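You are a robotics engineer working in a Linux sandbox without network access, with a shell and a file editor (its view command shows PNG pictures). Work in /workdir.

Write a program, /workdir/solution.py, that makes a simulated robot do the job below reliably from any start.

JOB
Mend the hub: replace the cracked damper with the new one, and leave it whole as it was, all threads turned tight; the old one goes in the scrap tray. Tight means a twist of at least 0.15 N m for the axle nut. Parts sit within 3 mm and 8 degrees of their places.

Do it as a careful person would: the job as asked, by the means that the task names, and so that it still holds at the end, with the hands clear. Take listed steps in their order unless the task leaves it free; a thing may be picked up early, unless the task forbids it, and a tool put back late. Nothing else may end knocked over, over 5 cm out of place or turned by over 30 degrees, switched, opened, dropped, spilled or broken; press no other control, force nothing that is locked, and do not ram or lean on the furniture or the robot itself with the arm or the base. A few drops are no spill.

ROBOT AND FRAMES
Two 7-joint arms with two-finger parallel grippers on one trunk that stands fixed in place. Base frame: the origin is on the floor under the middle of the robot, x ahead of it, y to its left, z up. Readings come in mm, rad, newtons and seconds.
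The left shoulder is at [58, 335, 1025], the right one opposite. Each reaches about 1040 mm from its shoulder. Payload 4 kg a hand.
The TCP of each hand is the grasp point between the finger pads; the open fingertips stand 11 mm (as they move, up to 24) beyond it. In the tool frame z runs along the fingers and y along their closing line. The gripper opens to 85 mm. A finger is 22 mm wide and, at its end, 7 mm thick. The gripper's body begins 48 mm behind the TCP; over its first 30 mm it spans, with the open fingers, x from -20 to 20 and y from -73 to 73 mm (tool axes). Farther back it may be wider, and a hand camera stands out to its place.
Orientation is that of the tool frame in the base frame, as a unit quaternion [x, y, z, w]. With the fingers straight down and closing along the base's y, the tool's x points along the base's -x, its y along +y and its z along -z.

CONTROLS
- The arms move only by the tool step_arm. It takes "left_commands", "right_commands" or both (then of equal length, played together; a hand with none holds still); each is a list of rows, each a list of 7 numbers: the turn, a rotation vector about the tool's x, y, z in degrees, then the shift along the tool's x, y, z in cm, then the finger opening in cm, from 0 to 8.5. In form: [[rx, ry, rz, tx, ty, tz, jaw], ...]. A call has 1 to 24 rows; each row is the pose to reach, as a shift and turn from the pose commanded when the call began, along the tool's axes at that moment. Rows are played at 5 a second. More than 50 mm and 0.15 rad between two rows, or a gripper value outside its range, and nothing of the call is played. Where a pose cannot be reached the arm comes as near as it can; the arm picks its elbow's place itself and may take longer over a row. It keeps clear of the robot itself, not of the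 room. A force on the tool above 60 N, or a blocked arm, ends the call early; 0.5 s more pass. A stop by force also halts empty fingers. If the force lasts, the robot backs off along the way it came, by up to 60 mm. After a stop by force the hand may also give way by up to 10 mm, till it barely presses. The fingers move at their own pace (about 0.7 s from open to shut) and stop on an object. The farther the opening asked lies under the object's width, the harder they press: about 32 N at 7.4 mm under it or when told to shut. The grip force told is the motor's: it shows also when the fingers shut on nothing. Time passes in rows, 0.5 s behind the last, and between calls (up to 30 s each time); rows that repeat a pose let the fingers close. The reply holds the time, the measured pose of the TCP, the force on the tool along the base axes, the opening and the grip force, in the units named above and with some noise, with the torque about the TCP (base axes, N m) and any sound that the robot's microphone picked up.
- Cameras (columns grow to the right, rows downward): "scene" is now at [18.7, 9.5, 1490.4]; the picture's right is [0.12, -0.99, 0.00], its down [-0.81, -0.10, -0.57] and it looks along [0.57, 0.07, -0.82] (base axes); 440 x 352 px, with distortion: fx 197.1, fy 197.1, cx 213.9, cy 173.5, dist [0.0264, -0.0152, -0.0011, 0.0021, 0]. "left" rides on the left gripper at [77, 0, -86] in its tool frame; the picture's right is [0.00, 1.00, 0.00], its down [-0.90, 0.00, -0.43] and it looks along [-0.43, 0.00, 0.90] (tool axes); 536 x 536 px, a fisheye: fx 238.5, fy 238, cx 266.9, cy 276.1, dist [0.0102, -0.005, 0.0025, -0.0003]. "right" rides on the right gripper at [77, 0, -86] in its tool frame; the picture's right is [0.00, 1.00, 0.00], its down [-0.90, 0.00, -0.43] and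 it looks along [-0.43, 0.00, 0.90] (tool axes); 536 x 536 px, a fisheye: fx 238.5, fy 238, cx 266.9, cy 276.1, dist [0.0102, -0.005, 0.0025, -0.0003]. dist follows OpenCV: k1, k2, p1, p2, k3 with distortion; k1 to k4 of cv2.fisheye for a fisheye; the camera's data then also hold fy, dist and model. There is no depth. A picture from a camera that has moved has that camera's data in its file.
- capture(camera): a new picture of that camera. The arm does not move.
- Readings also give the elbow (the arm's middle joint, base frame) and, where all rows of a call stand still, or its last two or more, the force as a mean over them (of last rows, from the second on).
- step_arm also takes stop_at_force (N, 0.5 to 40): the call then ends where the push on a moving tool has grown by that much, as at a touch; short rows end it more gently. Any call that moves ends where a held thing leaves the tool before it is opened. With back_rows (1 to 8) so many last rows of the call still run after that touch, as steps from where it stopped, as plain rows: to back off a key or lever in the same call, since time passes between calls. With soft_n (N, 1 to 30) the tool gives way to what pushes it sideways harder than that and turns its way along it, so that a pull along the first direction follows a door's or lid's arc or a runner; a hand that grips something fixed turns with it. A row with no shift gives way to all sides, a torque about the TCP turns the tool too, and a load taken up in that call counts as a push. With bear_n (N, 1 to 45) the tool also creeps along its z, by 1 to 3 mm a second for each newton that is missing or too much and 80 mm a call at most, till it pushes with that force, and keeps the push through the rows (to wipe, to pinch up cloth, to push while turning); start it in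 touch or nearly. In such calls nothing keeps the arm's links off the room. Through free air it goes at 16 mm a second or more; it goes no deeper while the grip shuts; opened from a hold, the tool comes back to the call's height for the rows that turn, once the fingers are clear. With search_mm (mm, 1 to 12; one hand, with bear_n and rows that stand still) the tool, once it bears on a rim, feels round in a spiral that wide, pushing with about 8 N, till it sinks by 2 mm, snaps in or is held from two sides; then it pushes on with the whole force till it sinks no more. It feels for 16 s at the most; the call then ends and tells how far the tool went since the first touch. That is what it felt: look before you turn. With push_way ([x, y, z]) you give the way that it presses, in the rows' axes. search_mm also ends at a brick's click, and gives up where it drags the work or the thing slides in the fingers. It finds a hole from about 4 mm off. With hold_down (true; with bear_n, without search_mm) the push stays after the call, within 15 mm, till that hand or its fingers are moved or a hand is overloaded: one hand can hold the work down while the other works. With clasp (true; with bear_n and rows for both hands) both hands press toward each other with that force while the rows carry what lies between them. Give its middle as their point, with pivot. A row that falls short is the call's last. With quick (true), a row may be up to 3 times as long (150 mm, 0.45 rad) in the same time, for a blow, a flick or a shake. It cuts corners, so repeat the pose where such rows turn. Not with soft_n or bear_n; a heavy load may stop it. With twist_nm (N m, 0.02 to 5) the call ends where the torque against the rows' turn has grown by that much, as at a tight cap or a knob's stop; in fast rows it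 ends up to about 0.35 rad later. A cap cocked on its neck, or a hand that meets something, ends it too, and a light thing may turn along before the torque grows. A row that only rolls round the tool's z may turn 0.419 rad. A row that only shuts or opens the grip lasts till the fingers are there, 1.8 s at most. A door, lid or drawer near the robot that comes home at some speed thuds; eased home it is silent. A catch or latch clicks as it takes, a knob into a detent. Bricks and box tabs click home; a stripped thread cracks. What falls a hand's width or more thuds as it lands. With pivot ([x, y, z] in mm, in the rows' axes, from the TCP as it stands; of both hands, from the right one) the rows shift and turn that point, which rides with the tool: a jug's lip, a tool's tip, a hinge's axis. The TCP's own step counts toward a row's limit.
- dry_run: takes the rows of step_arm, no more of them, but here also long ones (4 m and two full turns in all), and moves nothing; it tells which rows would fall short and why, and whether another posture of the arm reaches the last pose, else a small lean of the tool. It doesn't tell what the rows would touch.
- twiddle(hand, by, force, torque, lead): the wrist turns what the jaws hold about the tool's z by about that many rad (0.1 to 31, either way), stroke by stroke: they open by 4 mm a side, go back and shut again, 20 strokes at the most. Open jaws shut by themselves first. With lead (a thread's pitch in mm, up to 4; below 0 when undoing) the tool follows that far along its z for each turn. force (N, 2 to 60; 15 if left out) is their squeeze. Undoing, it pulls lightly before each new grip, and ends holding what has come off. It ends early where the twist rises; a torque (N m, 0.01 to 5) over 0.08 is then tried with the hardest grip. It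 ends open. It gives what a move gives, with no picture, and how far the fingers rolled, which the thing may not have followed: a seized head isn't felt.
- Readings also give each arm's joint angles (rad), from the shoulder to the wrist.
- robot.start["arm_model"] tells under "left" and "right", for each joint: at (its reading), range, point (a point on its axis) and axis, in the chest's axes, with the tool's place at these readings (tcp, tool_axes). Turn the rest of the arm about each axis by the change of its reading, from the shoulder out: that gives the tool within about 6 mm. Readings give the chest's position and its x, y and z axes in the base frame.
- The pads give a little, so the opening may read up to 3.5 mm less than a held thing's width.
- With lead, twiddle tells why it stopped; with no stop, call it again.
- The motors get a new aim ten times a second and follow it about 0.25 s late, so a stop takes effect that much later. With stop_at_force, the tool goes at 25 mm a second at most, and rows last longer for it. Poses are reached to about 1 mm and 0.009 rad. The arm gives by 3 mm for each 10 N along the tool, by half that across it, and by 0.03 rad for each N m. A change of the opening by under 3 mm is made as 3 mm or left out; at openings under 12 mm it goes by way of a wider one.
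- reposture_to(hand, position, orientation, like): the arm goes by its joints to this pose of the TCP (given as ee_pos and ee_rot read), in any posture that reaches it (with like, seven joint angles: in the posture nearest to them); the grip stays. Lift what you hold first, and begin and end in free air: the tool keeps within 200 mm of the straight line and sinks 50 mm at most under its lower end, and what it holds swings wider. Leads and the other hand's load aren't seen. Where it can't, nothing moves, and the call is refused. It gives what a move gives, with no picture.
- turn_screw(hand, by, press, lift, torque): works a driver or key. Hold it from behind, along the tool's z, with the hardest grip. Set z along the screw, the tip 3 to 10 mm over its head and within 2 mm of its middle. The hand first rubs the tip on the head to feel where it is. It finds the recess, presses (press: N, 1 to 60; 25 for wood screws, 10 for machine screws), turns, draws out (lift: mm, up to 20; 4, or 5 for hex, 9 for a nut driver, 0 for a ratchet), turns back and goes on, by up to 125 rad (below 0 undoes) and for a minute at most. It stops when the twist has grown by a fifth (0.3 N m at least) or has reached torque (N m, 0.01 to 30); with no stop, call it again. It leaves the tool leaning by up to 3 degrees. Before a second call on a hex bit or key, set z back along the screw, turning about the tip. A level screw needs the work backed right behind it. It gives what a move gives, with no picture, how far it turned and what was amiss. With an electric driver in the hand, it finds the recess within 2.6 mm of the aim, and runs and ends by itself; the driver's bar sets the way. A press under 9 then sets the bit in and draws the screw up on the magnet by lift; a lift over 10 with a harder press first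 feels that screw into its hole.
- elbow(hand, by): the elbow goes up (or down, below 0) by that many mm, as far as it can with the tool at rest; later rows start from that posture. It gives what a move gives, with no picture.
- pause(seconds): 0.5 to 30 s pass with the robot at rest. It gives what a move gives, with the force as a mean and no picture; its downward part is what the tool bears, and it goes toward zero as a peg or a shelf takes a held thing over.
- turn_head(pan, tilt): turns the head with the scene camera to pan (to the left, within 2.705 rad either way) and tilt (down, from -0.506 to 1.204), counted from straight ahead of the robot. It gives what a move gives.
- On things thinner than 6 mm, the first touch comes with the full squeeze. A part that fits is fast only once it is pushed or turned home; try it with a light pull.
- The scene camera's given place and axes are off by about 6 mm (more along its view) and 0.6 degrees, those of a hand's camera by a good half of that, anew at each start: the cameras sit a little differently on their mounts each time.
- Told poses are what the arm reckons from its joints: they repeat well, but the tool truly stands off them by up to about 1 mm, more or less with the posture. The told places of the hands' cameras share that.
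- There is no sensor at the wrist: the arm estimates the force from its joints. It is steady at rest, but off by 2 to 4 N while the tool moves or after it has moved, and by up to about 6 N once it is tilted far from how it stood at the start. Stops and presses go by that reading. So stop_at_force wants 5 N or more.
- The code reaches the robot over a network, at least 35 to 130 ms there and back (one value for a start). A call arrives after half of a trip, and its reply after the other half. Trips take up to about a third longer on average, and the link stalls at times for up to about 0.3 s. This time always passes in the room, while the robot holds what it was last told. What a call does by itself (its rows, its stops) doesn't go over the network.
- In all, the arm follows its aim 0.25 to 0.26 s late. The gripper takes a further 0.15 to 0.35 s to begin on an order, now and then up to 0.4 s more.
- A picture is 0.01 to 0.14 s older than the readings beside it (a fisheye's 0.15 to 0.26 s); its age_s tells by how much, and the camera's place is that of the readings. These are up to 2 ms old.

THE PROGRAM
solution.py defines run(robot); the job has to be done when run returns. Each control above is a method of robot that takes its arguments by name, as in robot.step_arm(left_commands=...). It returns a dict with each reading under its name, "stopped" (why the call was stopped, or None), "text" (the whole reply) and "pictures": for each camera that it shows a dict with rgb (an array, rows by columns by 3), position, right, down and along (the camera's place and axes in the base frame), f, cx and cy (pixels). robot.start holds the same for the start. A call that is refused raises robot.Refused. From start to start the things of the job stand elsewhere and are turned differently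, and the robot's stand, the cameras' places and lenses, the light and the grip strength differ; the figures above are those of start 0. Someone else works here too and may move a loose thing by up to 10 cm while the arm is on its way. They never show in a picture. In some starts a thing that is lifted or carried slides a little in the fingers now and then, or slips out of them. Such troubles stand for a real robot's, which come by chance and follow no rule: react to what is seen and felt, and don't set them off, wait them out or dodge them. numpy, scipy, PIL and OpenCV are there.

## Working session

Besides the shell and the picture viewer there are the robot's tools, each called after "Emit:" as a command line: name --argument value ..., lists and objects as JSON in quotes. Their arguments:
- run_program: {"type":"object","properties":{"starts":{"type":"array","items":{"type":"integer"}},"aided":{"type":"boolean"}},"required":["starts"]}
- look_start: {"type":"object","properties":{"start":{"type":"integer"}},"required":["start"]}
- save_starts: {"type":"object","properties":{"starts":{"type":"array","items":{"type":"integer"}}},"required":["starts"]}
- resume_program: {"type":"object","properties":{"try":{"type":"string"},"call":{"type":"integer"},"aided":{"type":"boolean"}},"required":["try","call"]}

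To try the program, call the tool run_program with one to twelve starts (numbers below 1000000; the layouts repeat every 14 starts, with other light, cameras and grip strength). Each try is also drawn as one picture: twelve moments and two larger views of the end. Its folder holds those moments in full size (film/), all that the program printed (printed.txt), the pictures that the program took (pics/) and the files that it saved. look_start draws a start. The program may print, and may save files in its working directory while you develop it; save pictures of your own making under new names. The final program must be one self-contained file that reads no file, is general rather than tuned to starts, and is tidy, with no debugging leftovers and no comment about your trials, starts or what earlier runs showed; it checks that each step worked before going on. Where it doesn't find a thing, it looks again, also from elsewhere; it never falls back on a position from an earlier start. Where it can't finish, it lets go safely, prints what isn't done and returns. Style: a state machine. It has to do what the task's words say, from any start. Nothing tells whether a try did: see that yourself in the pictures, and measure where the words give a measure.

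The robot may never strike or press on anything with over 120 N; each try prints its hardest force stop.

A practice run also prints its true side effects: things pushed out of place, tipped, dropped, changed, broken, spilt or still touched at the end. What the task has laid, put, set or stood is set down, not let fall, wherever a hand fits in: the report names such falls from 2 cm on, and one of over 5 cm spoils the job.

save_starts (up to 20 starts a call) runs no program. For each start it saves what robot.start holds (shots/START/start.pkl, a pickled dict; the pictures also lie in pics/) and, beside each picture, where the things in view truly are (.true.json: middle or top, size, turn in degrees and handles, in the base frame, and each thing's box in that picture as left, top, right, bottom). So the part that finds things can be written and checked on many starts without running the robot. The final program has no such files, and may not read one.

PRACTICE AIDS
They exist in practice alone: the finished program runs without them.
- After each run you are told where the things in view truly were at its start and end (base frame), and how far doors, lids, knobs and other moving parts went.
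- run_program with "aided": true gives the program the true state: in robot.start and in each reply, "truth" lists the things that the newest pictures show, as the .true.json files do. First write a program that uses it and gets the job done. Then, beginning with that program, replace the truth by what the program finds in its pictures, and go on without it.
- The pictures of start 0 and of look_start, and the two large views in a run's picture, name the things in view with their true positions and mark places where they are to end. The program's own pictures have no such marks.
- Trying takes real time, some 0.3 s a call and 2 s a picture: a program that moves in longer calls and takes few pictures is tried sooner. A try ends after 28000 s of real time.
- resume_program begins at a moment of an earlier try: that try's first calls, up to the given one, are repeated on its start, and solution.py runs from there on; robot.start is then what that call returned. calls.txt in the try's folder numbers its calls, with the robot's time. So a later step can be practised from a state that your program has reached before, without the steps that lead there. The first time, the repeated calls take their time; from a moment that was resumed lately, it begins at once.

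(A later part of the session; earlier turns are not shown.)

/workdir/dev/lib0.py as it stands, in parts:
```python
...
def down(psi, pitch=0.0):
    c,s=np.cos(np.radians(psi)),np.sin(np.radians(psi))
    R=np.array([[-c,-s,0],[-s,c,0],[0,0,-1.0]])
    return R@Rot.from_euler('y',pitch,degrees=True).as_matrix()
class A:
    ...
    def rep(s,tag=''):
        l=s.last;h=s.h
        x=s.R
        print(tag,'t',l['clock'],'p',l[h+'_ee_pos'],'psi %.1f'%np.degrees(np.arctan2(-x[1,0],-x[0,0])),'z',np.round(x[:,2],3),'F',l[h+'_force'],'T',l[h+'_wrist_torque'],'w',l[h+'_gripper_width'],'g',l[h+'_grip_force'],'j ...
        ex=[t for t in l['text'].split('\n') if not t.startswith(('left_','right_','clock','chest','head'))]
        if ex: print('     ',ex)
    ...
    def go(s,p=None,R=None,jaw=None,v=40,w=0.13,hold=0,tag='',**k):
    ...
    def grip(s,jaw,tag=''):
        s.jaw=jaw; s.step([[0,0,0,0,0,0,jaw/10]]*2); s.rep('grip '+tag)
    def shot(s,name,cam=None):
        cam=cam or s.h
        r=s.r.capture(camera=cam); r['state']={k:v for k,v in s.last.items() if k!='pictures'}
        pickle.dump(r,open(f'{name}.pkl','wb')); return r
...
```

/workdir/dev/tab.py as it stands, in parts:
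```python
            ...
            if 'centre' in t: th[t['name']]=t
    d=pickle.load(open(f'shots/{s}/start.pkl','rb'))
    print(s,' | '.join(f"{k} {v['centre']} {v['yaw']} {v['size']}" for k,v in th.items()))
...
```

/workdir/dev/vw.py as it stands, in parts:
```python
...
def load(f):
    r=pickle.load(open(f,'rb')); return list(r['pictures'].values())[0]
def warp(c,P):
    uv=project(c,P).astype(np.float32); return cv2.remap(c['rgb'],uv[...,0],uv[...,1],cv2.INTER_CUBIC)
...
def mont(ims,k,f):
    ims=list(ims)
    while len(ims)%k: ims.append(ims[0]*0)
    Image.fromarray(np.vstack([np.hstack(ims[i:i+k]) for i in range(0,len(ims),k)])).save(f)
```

View /workdir/dev/o.png

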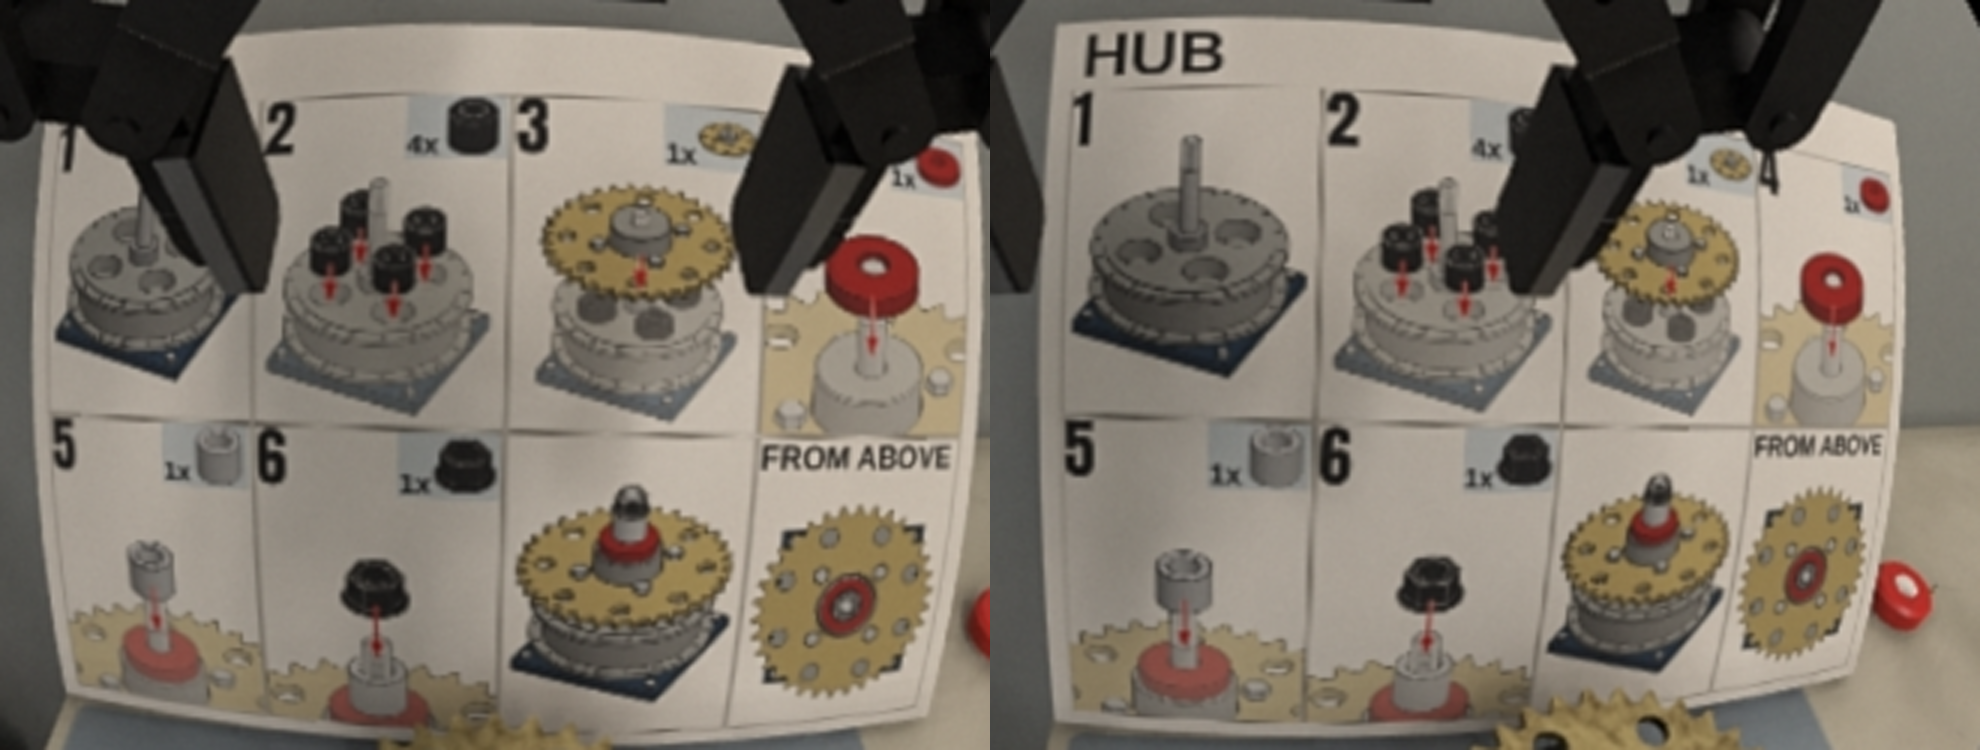

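View /workdir/dev/o2.png

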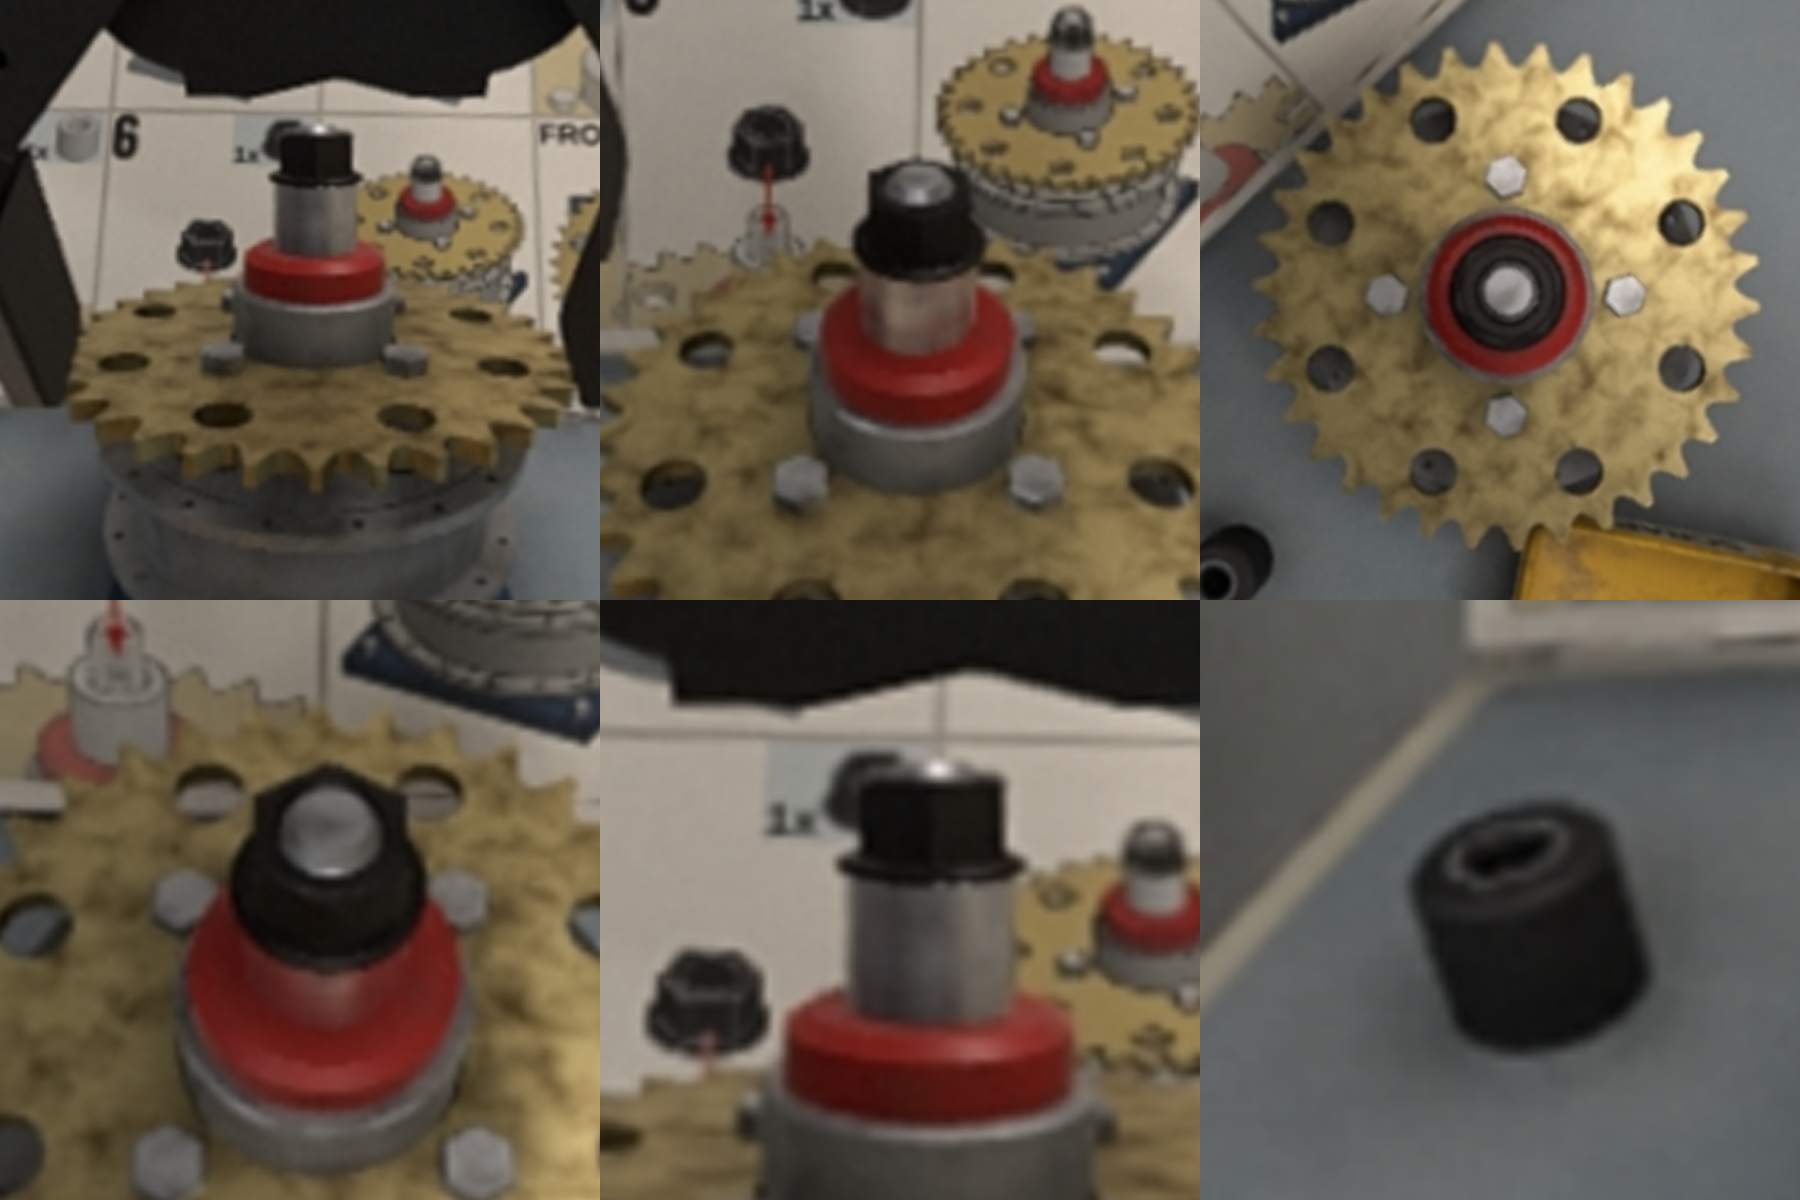

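```bash
cd /workdir; python3 - <<'E'
s=open('dev/lib0.py').read()
s=s.replace("""if not t.startswith(('left_','right_','clock','chest','head'))]""","""if not t.startswith(('left_','right_','clock','chest','head','left joints allow','right joints allow'))]""")
s=s.replace(""",'j',l[h+'_joint angles']""","")
s+='''
def show(r,*names):
    for t in r.get('truth',[]):
        if 'centre' in t and (not names or any(n in t['name'] for n in names)): print('    *',t['name'],t['centre'],t['yaw'],t['tilt'],t['foot_top_z'],{k:v for k,v in t.items() if k not in('name','centre','yaw','tilt','foot_top_z')})
'''
open('dev/lib0.py','w').write(s)
E
cat > dev/e2.py <<'E'
def run(robot):
    a=A(robot,'left'); l=A(robot,'right')
    l.go([350,-400,1150])
    a.last=l.last
    H=np.array([627,-12,0.]); u=np.array([.7071,.7071,0]); v=np.array([-.7071,.7071,0])
    a.go(H-60*u+[0,0,1000],down(45),jaw=0)
    # fingertip reach at several openings, on the mat
    P=H-130*v-60*u
    a.go(P+[0,0,950]); a.go(P+[0,0,780])
    for w in [0,20,30,45,60,85]:
        a.grip(w); a.shot(f'w{w}')
        a.go(P+[0,0,735],v=2,stop_at_force=6,tag=f'touch {w}')
        a.go(P+[0,0,780])
    a.go(P+[0,0,930],jaw=36)
    a.go(H+[0,0,930]); a.go(H+[0,0,900]); a.go(H+[0,0,886],hold=1)
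    a.shot('n0')
    for k in range(3):
        a.last=robot.twiddle(hand='left',by=-12.56,force=30,torque=0.6,lead=-1.5); a.rep('tw')
        show(a.shot(f'n{k+1}'),'nut')
        if a.last['left_grip_force']>5: break
E
cat dev/lib0.py dev/e2.py > solution.py
```

```text
(no output)
```

Emit:
run_program --starts '[0]' --aided true

```text
start 0: the program ran to its end; ended at 269 s after 50 calls; force stops 0; side effects: none; picture: runs/005_start0/film.png
truly, at the start (base frame, mm): damper middle [526.0, 91.0, 752.0], turned -132.0 degrees; sprocket carrier middle [627.0, -12.0, 809.0], turned -45.0 degrees; dust shield middle [627.0, -12.0, 835.0], turned -45.0 degrees; axle spacer middle [627.0, -12.0, 850.0], turned -45.0 degrees; axle nut middle [627.0, -12.0, 866.0], turned -45.0 degrees; scrap tray top [497.0, -68.0, 744.0], turned 79.0 degrees; scrap tray middle [497.0, -68.0, 753.0], turned 79.0 degrees
truly, at the end (base frame, mm): damper middle [526.0, 91.0, 752.0], turned -132.0 degrees; sprocket carrier middle [627.0, -12.0, 809.0], turned -46.0 degrees; dust shield middle [627.0, -12.0, 835.0], turned -46.0 degrees; axle spacer middle [627.0, -12.0, 850.0], turned -46.0 degrees; axle nut middle [627.0, -12.0, 873.0], turned -45.0 degrees; scrap tray top [497.0, -68.0, 744.0], turned 79.0 degrees; leaflet middle [765.0, 119.0, 873.0], turned -47.0 degrees; scrap tray middle [497.0, -68.0, 753.0], turned 79.0 degrees; red tape measure middle [928.0, -126.0, 749.0], turned -20.0 degrees
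 1 (row 1: joint 4 at its end (1 is at the shoulder); short by 24.0 mm and 0.0 rad)']
grip  t 60.2 p [654.6, -140.3, 770.6] psi 45.3 z [ 0.073 -0.035 -0.997] F [7.0, -18.0, -3.7] T [0.71, 0.05, 0.32] w 82.4 g 0.1 stop None
go touch 85 t 61.8 p [653.9, -140.1, 769.9] psi 45.9 z [ 0.075 -0.029 -0.997] F [-2.5, -2.2, -0.2] T [0.12, -0.13, 0.25] w 85.3 g 0.0 stop stopped in row 5 (left hand): the force on the tool changed by as much as was asked; the commanded pose now lies on the row's line, as far along as the tool got
      ["stopped in row 5 (left hand): the force on the tool changed by as much as was asked; the commanded pose now lies on the row's line, as far along as the tool got"]
go  t 62.8 p [656.5, -141.1, 770.9] psi 45.8 z [ 0.081 -0.037 -0.996] F [-2.5, -2.4, -0.6] T [0.08, -0.27, 0.22] w 85.3 g 0.1 stop None
      ['left hand out of reach, approached as far as the arm can: row 1 (row 1: joint 4 at its end (1 is at the shoulder); short by 23.0 mm and 0.0 rad)']
go  t 64.0 p [658.2, -138.9, 792.6] psi 45.7 z [ 0.084 -0.045 -0.995] F [-0.6, -0.7, -0.3] T [0.12, -0.18, 0.02] w 36.5 g 0.0 stop None
      ['left hand out of reach, approached as far as the arm can: row 1 (row 1: joint 4 at its end (1 is at the shoulder); short by 11.0 mm and 0.0 rad)']
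go  t 66.1 p [626.3, -12.8, 930.2] psi 45.6 z [ 0.087 -0.048 -0.995] F [-0.9, -1.0, -1.1] T [0.23, -0.29, 0.03] w 36.5 g 0.1 stop None
go  t 66.8 p [628.0, -12.3, 900.4] psi 45.6 z [ 0.086 -0.044 -0.995] F [-1.9, -2.3, -0.1] T [0.35, -0.37, 0.05] w 36.5 g 0.1 stop None
go  t 67.8 p [626.4, -11.4, 885.3] psi 45.6 z [ 0.086 -0.044 -0.995] F [-1.8, -1.5, 0.1] T [0.23, -0.41, 0.09] w 36.5 g 0.0 stop None
tw t 129.2 p [625.4, -11.1, 889.6] psi -134.9 z [ 0.076 -0.047 -0.996] F [0.4, -1.7, -0.1] T [0.33, -0.01, 0.02] w 29.6 g 0.2 stop None
      ['fingers rolled: -12.566', 'strokes: 5']
    * axle nut [627.0, -12.0, 868.0] -45.0 0 [862.0, 875.0] {'size': [26.0, 26.0, 13.0]}
tw t 199.2 p [625.6, -10.5, 893.0] psi -134.9 z [ 0.082 -0.052 -0.995] F [-1.0, -2.1, -1.6] T [0.37, -0.25, 0.05] w 29.6 g 0.0 stop None
      ['fingers rolled: -12.566', 'strokes: 6']
    * axle nut [627.0, -12.0, 871.0] -45.0 0 [864.0, 877.0] {'size': [26.0, 26.0, 13.0]}
tw t 269.1 p [625.6, -10.1, 896.2] psi -135.6 z [ 0.09  -0.058 -0.994] F [0.5, -1.3, -0.7] T [0.25, 0.02, -0.04] w 29.6 g 0.1 stop None
      ['fingers rolled: -12.566', 'strokes: 6']
    * axle nut [627.0, -12.0, 873.0] -45.0 0 [867.0, 880.0] {'size': [26.0, 26.0, 13.0]}
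```

```bash
cd /workdir; cut -c1-260 runs/005_start0/printed.txt | head -24
cat > dev/e2.py <<'E'
def run(robot):
    a=A(robot,'left'); l=A(robot,'right')
    l.go([350,-400,1150])
    a.last=l.last
    H=np.array([627,-12,0.]); u=np.array([.7071,.7071,0]); v=np.array([-.7071,.7071,0])
    D=down(45)
    P=H+115*v-125*u
    a.go(P+[0,0,950],D,jaw=0); a.go(P+[0,0,780],D)
    for w in [0,20,45,70]:
        a.grip(w); a.shot(f'w{w}')
        a.go(P+[0,0,745],D,v=2,stop_at_force=6,tag=f'touch {w}')
        a.go(P+[0,0,780],D)
    a.go(P+[0,0,930],D,jaw=36)
    a.go(H+[0,0,930],D); a.go(H+[0,0,900],D); a.go(H+[0,0,886],D,hold=1)
    for k in range(4): a.go(H+[0,0,886],D,hold=1,tag='corr')
    a.shot('n0')
    for k in range(3):
        a.last=robot.twiddle(hand='left',by=-31,force=30,torque=0.6,lead=-1.25); a.rep('tw')
        show(a.shot(f'n{k+1}'),'nut')
        if a.last['left_grip_force']>5: break
E
cat dev/lib0.py dev/e2.py > solution.py
```

```text
go  t 3.4 p [350.2, -400.6, 1150.2] psi 0.1 z [-0.     0.004 -1.   ] F [0.1, 0.2, 1.5] T [0.08, 0.12, -0.06] w 85.3 g 0.0 stop None
go  t 5.8 p [584.0, -54.5, 999.8] psi 45.2 z [-0.005  0.002 -1.   ] F [0.7, -1.5, 0.8] T [0.24, 0.01, 0.11] w 0.0 g 24.7 stop None
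go  t 7.3 p [608.5, -79.2, 986.1] psi 45.0 z [ 0.004 -0.    -1.   ] F [-1.1, -1.0, 0.6] T [0.12, -0.14, 0.11] w 0.0 g 25.3 stop None
      ['left hand out of reach, approached as far as the arm can: row 2 (row 2: joint 4 at its end (1 is at the shoulder); short by 33.0 mm and 0.0 rad)']
go  t 12.8 p [623.2, -95.4, 933.0] psi 45.0 z [ 0.012 -0.002 -1.   ] F [-0.8, -2.0, 0.6] T [0.32, -0.21, 0.08] w 0.0 g 25.0 stop None
      ['left hand out of reach, approached as far as the arm can: row 2 (row 2: joint 4 at its end (1 is at the shoulder); short by 19.0 mm and 0.0 rad)']
grip  t 13.8 p [623.6, -95.0, 933.3] psi 45.0 z [ 0.011 -0.006 -1.   ] F [-0.8, -1.9, 0.7] T [0.25, -0.24, 0.09] w 0.0 g 24.4 stop None
go touch 0 t 42.5 p [654.4, -129.1, 767.0] psi 45.0 z [ 0.046 -0.033 -0.998] F [-0.1, -3.0, 0.6] T [0.32, -0.24, 0.08] w 0.0 g 24.8 stop None
      ['left hand out of reach, approached as far as the arm can: row 4 (row 4: joint 4 at its end (1 is at the shoulder); short by 4.0 mm and 0.017 rad)']
go  t 43.5 p [656.3, -129.6, 766.9] psi 44.9 z [ 0.051 -0.035 -0.998] F [-3.1, -2.6, 0.1] T [0.22, -0.45, 0.15] w 0.0 g 24.6 stop None
      ['left hand out of reach, approached as far as the arm can: row 1 (row 1: joint 4 at its end (1 is at the shoulder); short by 29.0 mm and 0.0 rad)']
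grip  t 45.0 p [654.7, -130.9, 767.7] psi 44.9 z [ 0.052 -0.032 -0.998] F [1.1, -7.2, 0.7] T [0.48, -0.13, 0.12] w 19.1 g 0.0 stop None
go touch 20 t 46.3 p [654.8, -130.6, 767.6] psi 45.3 z [ 0.053 -0.03  -0.998] F [-2.6, -2.7, -0.1] T [0.26, -0.2, 0.24] w 20.0 g 0.3 stop stopped in row 3 (left hand): the force on the tool changed by as much as was asked; the commanded pose now lies on the ro
      ["stopped in row 3 (left hand): the force on the tool changed by as much as was asked; the commanded pose now lies on the row's line, as far along as the tool got"]
go  t 47.5 p [657.4, -131.0, 768.7] psi 45.1 z [ 0.058 -0.036 -0.998] F [-3.4, -3.9, -0.5] T [0.3, -0.35, 0.2] w 20.0 g 0.0 stop None
      ['left hand out of reach, approached as far as the arm can: row 1 (row 1: joint 4 at its end (1 is at the shoulder); short by 27.0 mm and 0.0 rad)']
grip  t 48.8 p [655.9, -131.6, 769.6] psi 44.9 z [ 0.059 -0.032 -0.998] F [0.7, -8.0, -0.8] T [0.41, -0.15, 0.18] w 29.3 g 0.1 stop None
go touch 30 t 50.0 p [656.4, -131.9, 769.2] psi 45.1 z [ 0.059 -0.034 -0.998] F [-3.0, -4.0, -0.3] T [0.19, -0.49, 0.19] w 29.6 g 0.0 stop stopped in row 3 (left hand): the force on the tool changed by as much as was asked; the commanded pose now lies on the r
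      ["stopped in row 3 (left hand): the force on the tool changed by as much as was asked; the commanded pose now lies on the row's line, as far along as the tool got"]
go  t 51.0 p [658.2, -132.1, 770.1] psi 45.1 z [ 0.064 -0.039 -0.997] F [-3.7, -3.8, -0.3] T [0.23, -0.45, 0.23] w 29.9 g 0.1 stop None
      ['left hand out of reach, approached as far as the arm can: row 1 (row 1: joint 4 at its end (1 is at the shoulder); short by 26.0 mm and 0.0 rad)']
grip  t 52.7 p [656.3, -133.5, 770.4] psi 45.2 z [ 0.058 -0.036 -0.998] F [1.3, -10.4, -0.4] T [0.46, -0.2, 0.21] w 43.5 g 0.2 stop None
go touch 45 t 54.0 p [656.6, -133.1, 770.2] psi 45.7 z [ 0.065 -0.031 -0.997] F [-2.8, -2.5, 1.8] T [0.2, -0.25, 0.26] w 44.7 g 0.0 stop stopped in row 4 (left hand): the force on the tool changed by as much as was asked; the commanded pose now lies on the row
      ["stopped in row 4 (left hand): the force on the tool changed by as much as was asked; the commanded pose now lies on the row's line, as far along as the tool got"]
```

Emit:
run_program --starts '[0]' --aided true

```text
start 0: the program ran to its end; ended at 229 s after 34 calls; force stops 0; side effects: rh nut is still touched; picture: runs/006_start0/film.png
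truly, at the start (base frame, mm): damper middle [526.0, 91.0, 752.0], turned -132.0 degrees; sprocket carrier middle [627.0, -12.0, 809.0], turned -45.0 degrees; dust shield middle [627.0, -12.0, 835.0], turned -45.0 degrees; axle spacer middle [627.0, -12.0, 850.0], turned -45.0 degrees; axle nut middle [627.0, -12.0, 866.0], turned -45.0 degrees; scrap tray top [497.0, -68.0, 744.0], turned 79.0 degrees; scrap tray middle [497.0, -68.0, 753.0], turned 79.0 degrees
truly, at the end (base frame, mm): damper middle [526.0, 91.0, 752.0], turned -132.0 degrees; sprocket carrier middle [627.0, -12.0, 809.0], turned -45.0 degrees; dust shield middle [627.0, -12.0, 835.0], turned -45.0 degrees; axle spacer middle [627.0, -12.0, 850.0], turned -45.0 degrees; axle nut middle [627.0, -12.0, 879.0], turned 44.0 degrees; scrap tray top [513.0, -84.0, 744.0], turned 78.0 degrees; leaflet middle [765.0, 119.0, 873.0], turned -47.0 degrees; scrap tray middle [513.0, -84.0, 753.0], turned 78.0 degrees; red tape measure middle [928.0, -126.0, 749.0], turned -20.0 degrees
, -0.24, 0.17] w 69.9 g 0.4 stop stopped in row 3 (left hand): the force on the tool changed by as much as was asked; the commanded pose now lies on the row's line, as far along as the tool got
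      ["stopped in row 3 (left hand): the force on the tool changed by as much as was asked; the commanded pose now lies on the row's line, as far along as the tool got"]
go  t 22.2 p [457.9, -19.7, 781.9] psi 45.2 z [ 0.003 -0.003 -1.   ] F [-0.3, -1.5, 4.7] T [0.07, -0.4, 0.15] w 70.5 g 1.3 stop None
go  t 23.7 p [457.0, -19.2, 927.9] psi 44.7 z [-0.004  0.009 -1.   ] F [-0.5, -1.5, 0.7] T [0.23, -0.11, 0.11] w 36.5 g 0.0 stop None
go  t 25.3 p [627.0, -12.2, 929.0] psi 45.1 z [-0.009  0.001 -1.   ] F [-0.4, -1.4, -0.8] T [0.24, -0.18, 0.1] w 36.5 g 0.1 stop None
go  t 26.0 p [628.3, -12.0, 900.9] psi 45.1 z [ 0.011  0.    -1.   ] F [-1.1, -2.2, 0.4] T [0.39, -0.24, -0.06] w 36.5 g 0.0 stop None
go  t 27.0 p [625.9, -11.8, 884.9] psi 44.6 z [-0.004 -0.002 -1.   ] F [-0.6, -1.5, -1.2] T [0.4, -0.18, 0.0] w 36.5 g 0.0 stop None
go corr t 27.9 p [627.7, -12.0, 887.1] psi 45.1 z [-0.004 -0.002 -1.   ] F [-1.1, -1.8, -0.6] T [0.2, -0.31, -0.01] w 36.5 g 0.1 stop None
go corr t 28.8 p [626.4, -12.0, 886.4] psi 45.1 z [ 0.006  0.    -1.   ] F [-0.2, -2.2, -0.4] T [0.32, -0.15, 0.03] w 36.5 g 0.0 stop None
go corr t 29.8 p [627.6, -11.9, 885.0] psi 45.0 z [-0.004 -0.002 -1.   ] F [0.2, -1.9, -0.3] T [0.38, -0.09, 0.06] w 36.5 g 0.0 stop None
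go corr t 30.7 p [626.5, -12.2, 886.5] psi 45.0 z [ 0.006  0.    -1.   ] F [-0.5, -2.1, 0.3] T [0.4, -0.18, 0.06] w 36.5 g 0.0 stop None
tw t 92.9 p [627.0, -11.4, 888.9] psi -45.4 z [-0.008  0.001 -1.   ] F [-0.6, -1.4, -0.3] T [0.25, -0.2, 0.04] w 29.3 g 0.1 stop None
      ['fingers rolled: -14.137', 'strokes: 5']
    * axle nut [627.0, -12.0, 869.0] 44.0 0 [862.0, 875.0] {'size': [26.0, 26.0, 13.0]}
tw t 162.2 p [627.0, -11.5, 892.3] psi -45.6 z [ 0.002 -0.001 -1.   ] F [-0.4, -1.2, -0.4] T [0.24, -0.13, 0.08] w 29.3 g 0.1 stop None
      ['fingers rolled: -12.566', 'strokes: 5']
    * axle nut [627.0, -12.0, 871.0] 44.0 0 [865.0, 878.0] {'size': [26.0, 26.0, 13.0]}
tw t 229.3 p [627.6, -11.9, 901.0] psi -45.9 z [-0.008  0.006 -1.   ] F [-0.6, -1.8, -0.3] T [0.27, -0.21, -0.03] w 18.8 g 31.7 stop it has come off its thread and is still held
      ['fingers rolled: -12.566', 'strokes: 5', 'stopped: it has come off its thread and is still held']
    * axle nut [627.0, -12.0, 879.0] 44.0 0 [872.0, 885.0] {'size': [26.0, 26.0, 13.0]}
```

```bash
cd /workdir; cut -c1-200 $(ls -d runs/*|tail -1)/printed.txt | grep -v "^      \[.stopped in row"
```

```text
go  t 3.4 p [349.7, -400.1, 1150.2] psi 0.1 z [-0.     0.004 -1.   ] F [0.1, 0.3, 1.3] T [0.1, 0.11, -0.06] w 85.3 g 0.0 stop None
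go  t 5.7 p [456.1, -19.5, 949.0] psi 44.8 z [ 0.001 -0.002 -1.   ] F [0.3, -1.6, -0.4] T [0.27, -0.04, 0.13] w 0.0 g 24.7 stop None
go  t 7.3 p [459.3, -20.0, 789.5] psi 45.0 z [ 0.009 -0.001 -1.   ] F [-4.0, 1.1, 17.2] T [0.3, -0.53, 0.05] w 0.0 g 22.6 stop None
grip  t 8.2 p [459.5, -20.2, 789.4] psi 44.9 z [ 0.012 -0.002 -1.   ] F [-3.7, 0.8, 16.9] T [0.27, -0.57, 0.03] w 0.0 g 22.0 stop None
go touch 0 t 9.5 p [459.8, -19.4, 790.0] psi 45.0 z [ 0.008 -0.003 -1.   ] F [-3.0, -1.1, 3.6] T [0.29, -0.51, 0.04] w 0.0 g 24.3 stop stopped in row 4 (left hand): the force on the tool changed by as
go  t 10.3 p [459.8, -19.6, 789.6] psi 45.0 z [ 0.002  0.001 -1.   ] F [-1.0, 0.0, 17.4] T [0.34, -0.69, -0.02] w 0.0 g 21.8 stop None
grip  t 12.5 p [459.7, -19.4, 790.3] psi 45.2 z [ 0.004 -0.    -1.   ] F [-2.2, -1.3, 0.3] T [0.37, -0.48, 0.0] w 20.0 g 0.1 stop None
go touch 20 t 13.5 p [459.9, -19.7, 790.3] psi 45.2 z [ 0.008 -0.003 -1.   ] F [-2.9, -1.5, 1.0] T [0.22, -0.49, 0.04] w 20.0 g 0.1 stop stopped in row 2 (left hand): the force on the tool changed by 
go  t 14.2 p [460.7, -22.1, 788.6] psi 44.9 z [ 0.014 -0.007 -1.   ] F [-1.1, -2.6, 14.7] T [0.15, -0.5, 0.02] w 21.2 g 2.2 stop None
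grip  t 16.4 p [460.7, -22.0, 788.9] psi 45.0 z [ 0.012 -0.008 -1.   ] F [-1.5, -1.9, 0.5] T [0.27, -0.43, 0.11] w 44.7 g 0.0 stop None
go touch 45 t 17.4 p [460.2, -21.3, 787.5] psi 45.0 z [ 0.016 -0.008 -1.   ] F [-1.4, -0.5, 1.5] T [0.07, -0.41, 0.1] w 44.7 g 0.1 stop stopped in row 2 (left hand): the force on the tool changed by a
go  t 18.1 p [460.4, -21.6, 786.9] psi 45.2 z [ 0.012 -0.012 -1.   ] F [-0.1, -1.3, 10.8] T [0.01, -0.59, -0.01] w 45.5 g 2.1 stop None
grip  t 20.3 p [460.4, -21.6, 786.4] psi 45.2 z [ 0.014 -0.014 -1.   ] F [-0.8, -1.4, -0.2] T [0.21, -0.14, 0.14] w 69.9 g 0.1 stop None
go touch 70 t 21.5 p [457.8, -19.7, 782.3] psi 45.0 z [-0.002 -0.005 -1.   ] F [-0.7, -1.7, 1.1] T [0.29, -0.24, 0.17] w 69.9 g 0.4 stop stopped in row 3 (left hand): the force on the tool changed by 
go  t 22.2 p [457.9, -19.7, 781.9] psi 45.2 z [ 0.003 -0.003 -1.   ] F [-0.3, -1.5, 4.7] T [0.07, -0.4, 0.15] w 70.5 g 1.3 stop None
go  t 23.7 p [457.0, -19.2, 927.9] psi 44.7 z [-0.004  0.009 -1.   ] F [-0.5, -1.5, 0.7] T [0.23, -0.11, 0.11] w 36.5 g 0.0 stop None
go  t 25.3 p [627.0, -12.2, 929.0] psi 45.1 z [-0.009  0.001 -1.   ] F [-0.4, -1.4, -0.8] T [0.24, -0.18, 0.1] w 36.5 g 0.1 stop None
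go  t 26.0 p [628.3, -12.0, 900.9] psi 45.1 z [ 0.011  0.    -1.   ] F [-1.1, -2.2, 0.4] T [0.39, -0.24, -0.06] w 36.5 g 0.0 stop None
go  t 27.0 p [625.9, -11.8, 884.9] psi 44.6 z [-0.004 -0.002 -1.   ] F [-0.6, -1.5, -1.2] T [0.4, -0.18, 0.0] w 36.5 g 0.0 stop None
go corr t 27.9 p [627.7, -12.0, 887.1] psi 45.1 z [-0.004 -0.002 -1.   ] F [-1.1, -1.8, -0.6] T [0.2, -0.31, -0.01] w 36.5 g 0.1 stop None
go corr t 28.8 p [626.4, -12.0, 886.4] psi 45.1 z [ 0.006  0.    -1.   ] F [-0.2, -2.2, -0.4] T [0.32, -0.15, 0.03] w 36.5 g 0.0 stop None
go corr t 29.8 p [627.6, -11.9, 885.0] psi 45.0 z [-0.004 -0.002 -1.   ] F [0.2, -1.9, -0.3] T [0.38, -0.09, 0.06] w 36.5 g 0.0 stop None
go corr t 30.7 p [626.5, -12.2, 886.5] psi 45.0 z [ 0.006  0.    -1.   ] F [-0.5, -2.1, 0.3] T [0.4, -0.18, 0.06] w 36.5 g 0.0 stop None
tw t 92.9 p [627.0, -11.4, 888.9] psi -45.4 z [-0.008  0.001 -1.   ] F [-0.6, -1.4, -0.3] T [0.25, -0.2, 0.04] w 29.3 g 0.1 stop None
      ['fingers rolled: -14.137', 'strokes: 5']
    * axle nut [627.0, -12.0, 869.0] 44.0 0 [862.0, 875.0] {'size': [26.0, 26.0, 13.0]}
tw t 162.2 p [627.0, -11.5, 892.3] psi -45.6 z [ 0.002 -0.001 -1.   ] F [-0.4, -1.2, -0.4] T [0.24, -0.13, 0.08] w 29.3 g 0.1 stop None
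      ['fingers rolled: -12.566', 'strokes: 5']
    * axle nut [627.0, -12.0, 871.0] 44.0 0 [865.0, 878.0] {'size': [26.0, 26.0, 13.0]}
tw t 229.3 p [627.6, -11.9, 901.0] psi -45.9 z [-0.008  0.006 -1.   ] F [-0.6, -1.8, -0.3] T [0.27, -0.21, -0.03] w 18.8 g 31.7 stop it has come off its thread and is still held
      ['fingers rolled: -12.566', 'strokes: 5', 'stopped: it has come off its thread and is still held']
    * axle nut [627.0, -12.0, 879.0] 44.0 0 [872.0, 885.0] {'size': [26.0, 26.0, 13.0]}
```

```bash
cd /workdir; python3 - <<'E'
import sys; sys.path.insert(0,'dev')
from vw import *
ims=[]
def tv(c,H,yaw,z=740):
    u=np.array([np.cos(yaw),np.sin(yaw),0]);v=np.array([-u[1],u[0],0])
    U,V=np.meshgrid(np.arange(250,-350,-1.),np.arange(300,-500,-1.),indexing='ij')
    im=warp(c,np.array([H[0],H[1],z])+U[...,None]*u+V[...,None]*v).copy()
    for k in range(-500,301,100):
        cv2.line(im,(300-k,0),(300-k,600),(0,255,0),1);cv2.putText(im,str(k),(302-k,12),0,.4,(255,0,0))
    for k in range(-300,201,100):
        cv2.line(im,(0,250-k),(800,250-k),(0,255,0),1);cv2.putText(im,str(k),(2,248-k),0,.4,(255,0,0))
    return im
ims.append(tv(load('runs/004_start0/a0.pkl'),[627,-12],np.pi/4))
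for s,H,y,cam in [(7,[698,-83],np.pi/4,'right'),(13,[556,-12],np.pi/4,'right'),(11,[452,585],np.pi/2,'left')]:
    ims.append(tv(pickle.load(open(f'shots/{s}/start.pkl','rb'))['pictures'][cam],H,y))
mont(ims,2,'dev/o.png')
E
cat > dev/e3.py <<'E'
def run(robot):
    a=A(robot,'left')
    a.jaw=0
    H=np.array([627,-12,0.]); u=np.array([.7071,.7071,0]); v=np.array([-.7071,.7071,0])
    D=down(45)
    a.go(a.p+[0,0,25],v=5); show(a.shot('a'),'nut')
    a.go(H+[0,0,935],D); show(a.shot('nutheld'),'nut')
    def park(P,zexp,opening):
        a.go(P+[0,0,935],D); a.go(P+[0,0,zexp+10],D)
        a.go(P+[0,0,zexp-6],D,v=1.5,stop_at_force=6,tag='set down')
        a.grip(opening); a.go(P+[0,0,800],D);show(a.shot('p%d'%zexp)); a.go(P+[0,0,935],D)
    park(H+150*v-190*u,764,40)
    a.go(H+[0,0,935],D); a.go(H+[0,0,868],D,hold=1);a.shot('s0'); a.grip(0,'spacer')
    a.go(H+[0,0,872],D,v=1,hold=2,tag='pull');
    a.go(H+[0,0,935],D,v=10); show(a.shot('spacerheld'),'spacer')
    park(H+150*v-130*u,768,40)
    a.go(H+[0,0,935],D,jaw=56); a.go(H+[0,0,855],D,hold=1);a.shot('d0'); a.grip(0,'shield')
    a.go(H+[0,0,859],D,v=1,hold=2,tag='pull');
    a.go(H+[0,0,935],D,v=10); show(a.shot('shieldheld'),'shield')
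    park(H+150*v-70*u,765,56)
    a.go(H+[0,0,935],D,jaw=62); a.shot('c00'); a.go(H+[0,0,841],D,hold=1);a.shot('c0'); a.grip(0,'carrier')
    a.go(H+[0,0,845],D,v=1,hold=2,tag='pull');
    a.go(H+[0,0,855],D,v=1,hold=2,tag='pull');
    a.go(H+[0,0,945],D,v=10,hold=2); show(a.shot('carrierheld'))
    l=A(robot,'right'); l.last=a.last
    l.go(H-190*u-110*v+[0,0,900],down(20)); l.go(H-150*u-110*v+[0,0,830],down(40,-35)); show(l.shot('side'))
E
cat dev/lib0.py dev/e3.py > solution.py
```

```text
(no output)
```

View /workdir/dev/o.png

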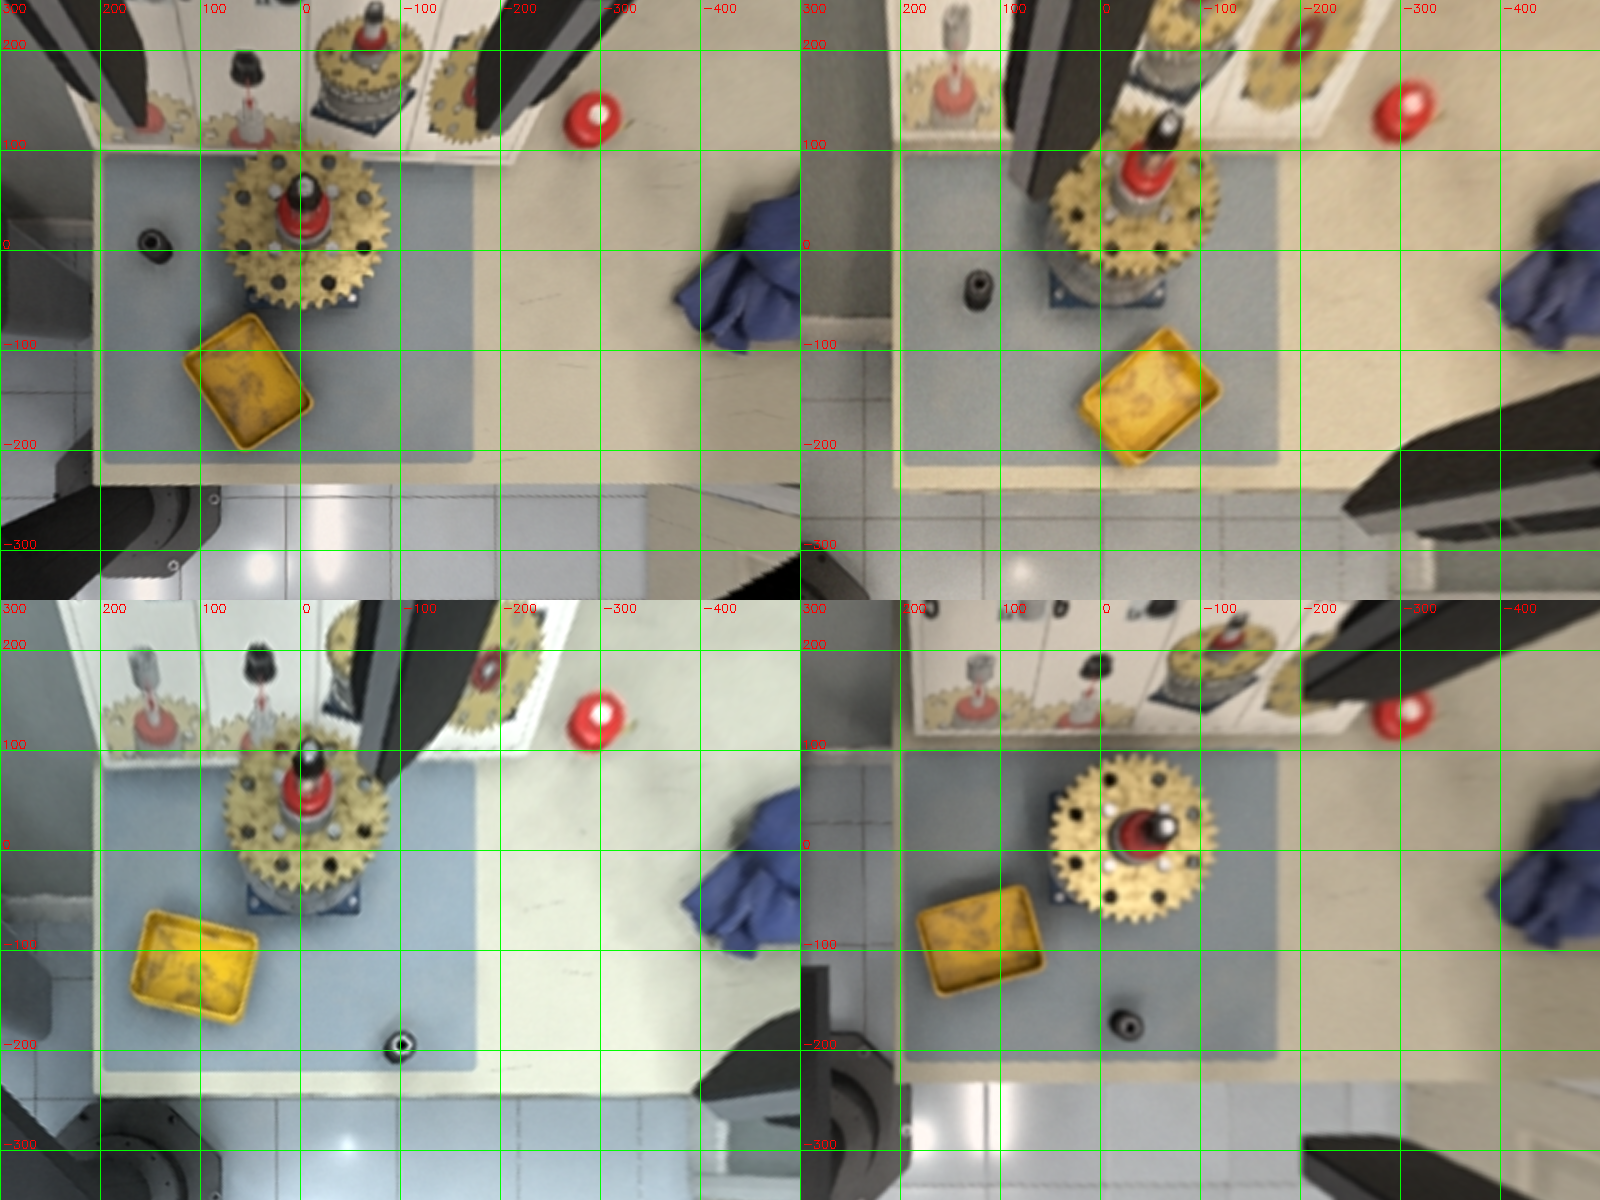

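Emit:
resume_program --try "runs/006_start0" --call 33 --aided true

```text
start 0: the simulator could not run this start; take another
```

```bash
cd /workdir; cut -c1-170 $(ls -d runs/*|tail -1)/printed.txt | grep -v "^      \[.stopped in row" | grep -v "^go  t.*stop None" | grep -v "tray\|leaflet\|tape"
```

```text
    * axle nut [627.0, -13.0, 904.0] 44.0 0 [898.0, 911.0] {'size': [26.0, 26.0, 13.0]}
      ['left hand out of reach, approached as far as the arm can: row 6 (row 6: joint 7 at its end (1 is at the shoulder); short by 1.0 mm and 0.157 rad)']
    * axle nut [626.0, -13.0, 907.0] 77.0 0 [900.0, 913.0] {'size': [26.0, 26.0, 13.0]}
      ['left hand out of reach, approached as far as the arm can: row 1 (row 1: joint 7 at its end (1 is at the shoulder); short by 23.0 mm and 0.105 rad)']
      ['left hand out of reach, approached as far as the arm can: row 1 (row 1: joint 7 at its end (1 is at the shoulder); short by 21.0 mm and 0.087 rad)']
go set down t 316.4 p [398.4, -28.1, 789.6] psi 7.2 z [-0.006 -0.002 -1.   ] F [-0.9, -1.6, 0.6] T [0.27, -0.1, 0.03] w 18.8 g 32.1 stop None
      ['left hand out of reach, approached as far as the arm can: row 2 (row 2: joint 7 at its end (1 is at the shoulder); short by 2.0 mm and 0.052 rad)']
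grip  t 317.9 p [398.4, -28.2, 789.6] psi 7.2 z [-0.006 -0.002 -1.   ] F [-0.9, -1.6, 0.7] T [0.26, -0.1, 0.01] w 40.0 g 0.0 stop None
      ['left hand out of reach, approached as far as the arm can: row 1 (row 1: joint 7 at its end (1 is at the shoulder); short by 3.0 mm and 0.105 rad)']
    * damper [526.0, 91.0, 752.0] -132.0 0 [740.0, 764.0] {'size': [28.0, 28.0, 24.0]}
    * sprocket carrier [627.0, -12.0, 809.0] -45.0 0 [788.0, 830.0] {'size': [142.0, 142.0, 42.0]}
    * dust shield [627.0, -12.0, 835.0] -45.0 0 [830.0, 840.0] {'size': [40.0, 40.0, 10.0]}
    * axle spacer [627.0, -12.0, 850.0] -45.0 0 [840.0, 859.0] {'size': [23.0, 23.0, 19.0]}
    * axle nut [398.0, -28.0, 747.0] 97.0 0 [740.0, 753.0] {'size': [26.0, 26.0, 13.0]}
      ['left hand out of reach, approached as far as the arm can: row 1 (row 1: joint 7 at its end (1 is at the shoulder); short by 24.0 mm and 0.105 rad)']
      ['left hand out of reach, approached as far as the arm can: row 1 (row 1: joint 7 at its end (1 is at the shoulder); short by 38.0 mm and 0.087 rad)']
      ['left hand out of reach, approached as far as the arm can: row 1 (row 1: joint 7 at its end (1 is at the shoulder); short by 34.0 mm and 0.087 rad)']
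grip spacer t 322.6 p [399.4, -28.5, 789.7] psi 7.2 z [-0.006 -0.002 -1.   ] F [-1.6, -1.2, 0.4] T [0.12, -0.32, 0.0] w 0.0 g 23.9 stop None
```

```bash
cd /workdir; d=$(ls -d runs/*|tail -1); echo $d; ls -la $d; wc -l $d/calls.txt $d/printed.txt; tail -3 $d/calls.txt; df -h /workdir | tail -1; python3 - <<'E'
import pickle
for n in ['n0','n1','n2','n3']:
    r=pickle.load(open(f'runs/006_start0/{n}.pkl','rb'))['state']; print(r['left_joint angles'],[l for l in r['text'].split('\n') if 'allow' in l]); 
print(r.keys())
E
```

```text
runs/007_start0
total 6524
drwxr-xr-x 4 agent agent    4096 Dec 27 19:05 .
drwxr-xr-x 8 agent agent    4096 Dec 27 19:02 ..
drwxr-xr-x 2 agent agent 3182592 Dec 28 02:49 .link
-rw-r--r-- 1 agent agent  866744 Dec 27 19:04 a.pkl
-rw-r--r-- 1 agent agent  867031 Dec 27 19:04 nutheld.pkl
-rw-r--r-- 1 agent agent  866777 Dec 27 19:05 p764.pkl
drwxr-xr-x 2 agent agent    4096 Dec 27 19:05 pics
-rw-r--r-- 1 agent agent    3570 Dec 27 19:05 printed.txt
-rw-r--r-- 1 agent agent  866776 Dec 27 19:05 s0.pkl
-rw-r--r-- 1 agent agent    3997 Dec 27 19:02 solution.py
  28 runs/007_start0/printed.txt
  28 total
/dev/vda        252G  1.9G   80G   3% /
[0.398, 1.033, -0.466, 0.759, 0.407, 1.41, 1.637] ["left joints allow a turn about the tool's z of: [1.571, -5.061]"]
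[0.674, 1.014, 0.429, 0.75, -0.367, 1.438, -2.733] []
[0.681, 1.004, 0.436, 0.764, -0.368, 1.428, -2.726] []
[0.675, 1.012, 0.442, 0.716, -0.37, 1.477, -2.73] []
dict_keys(['stopped', 'text', 'clock', 'left_ee_pos', 'left_ee_rot', 'left_force', 'left_wrist_torque', 'left_gripper_width', 'left_grip_force', 'left_joint angles', 'left_elbow', 'right_ee_pos', 'right_ee_rot', 'right_force', 'right_wrist_torque', 'right_gripper_width', 'right_grip_force', 'right_joint angles', 'right_elbow', 'chest position', 'chest axes', 'head pan, tilt', 'fingers rolled', 'strokes', 'truth'])wc: runs/007_start0/calls.txt: No such file or directory
tail: cannot open 'runs/007_start0/calls.txt' for reading: No such file or directory
```

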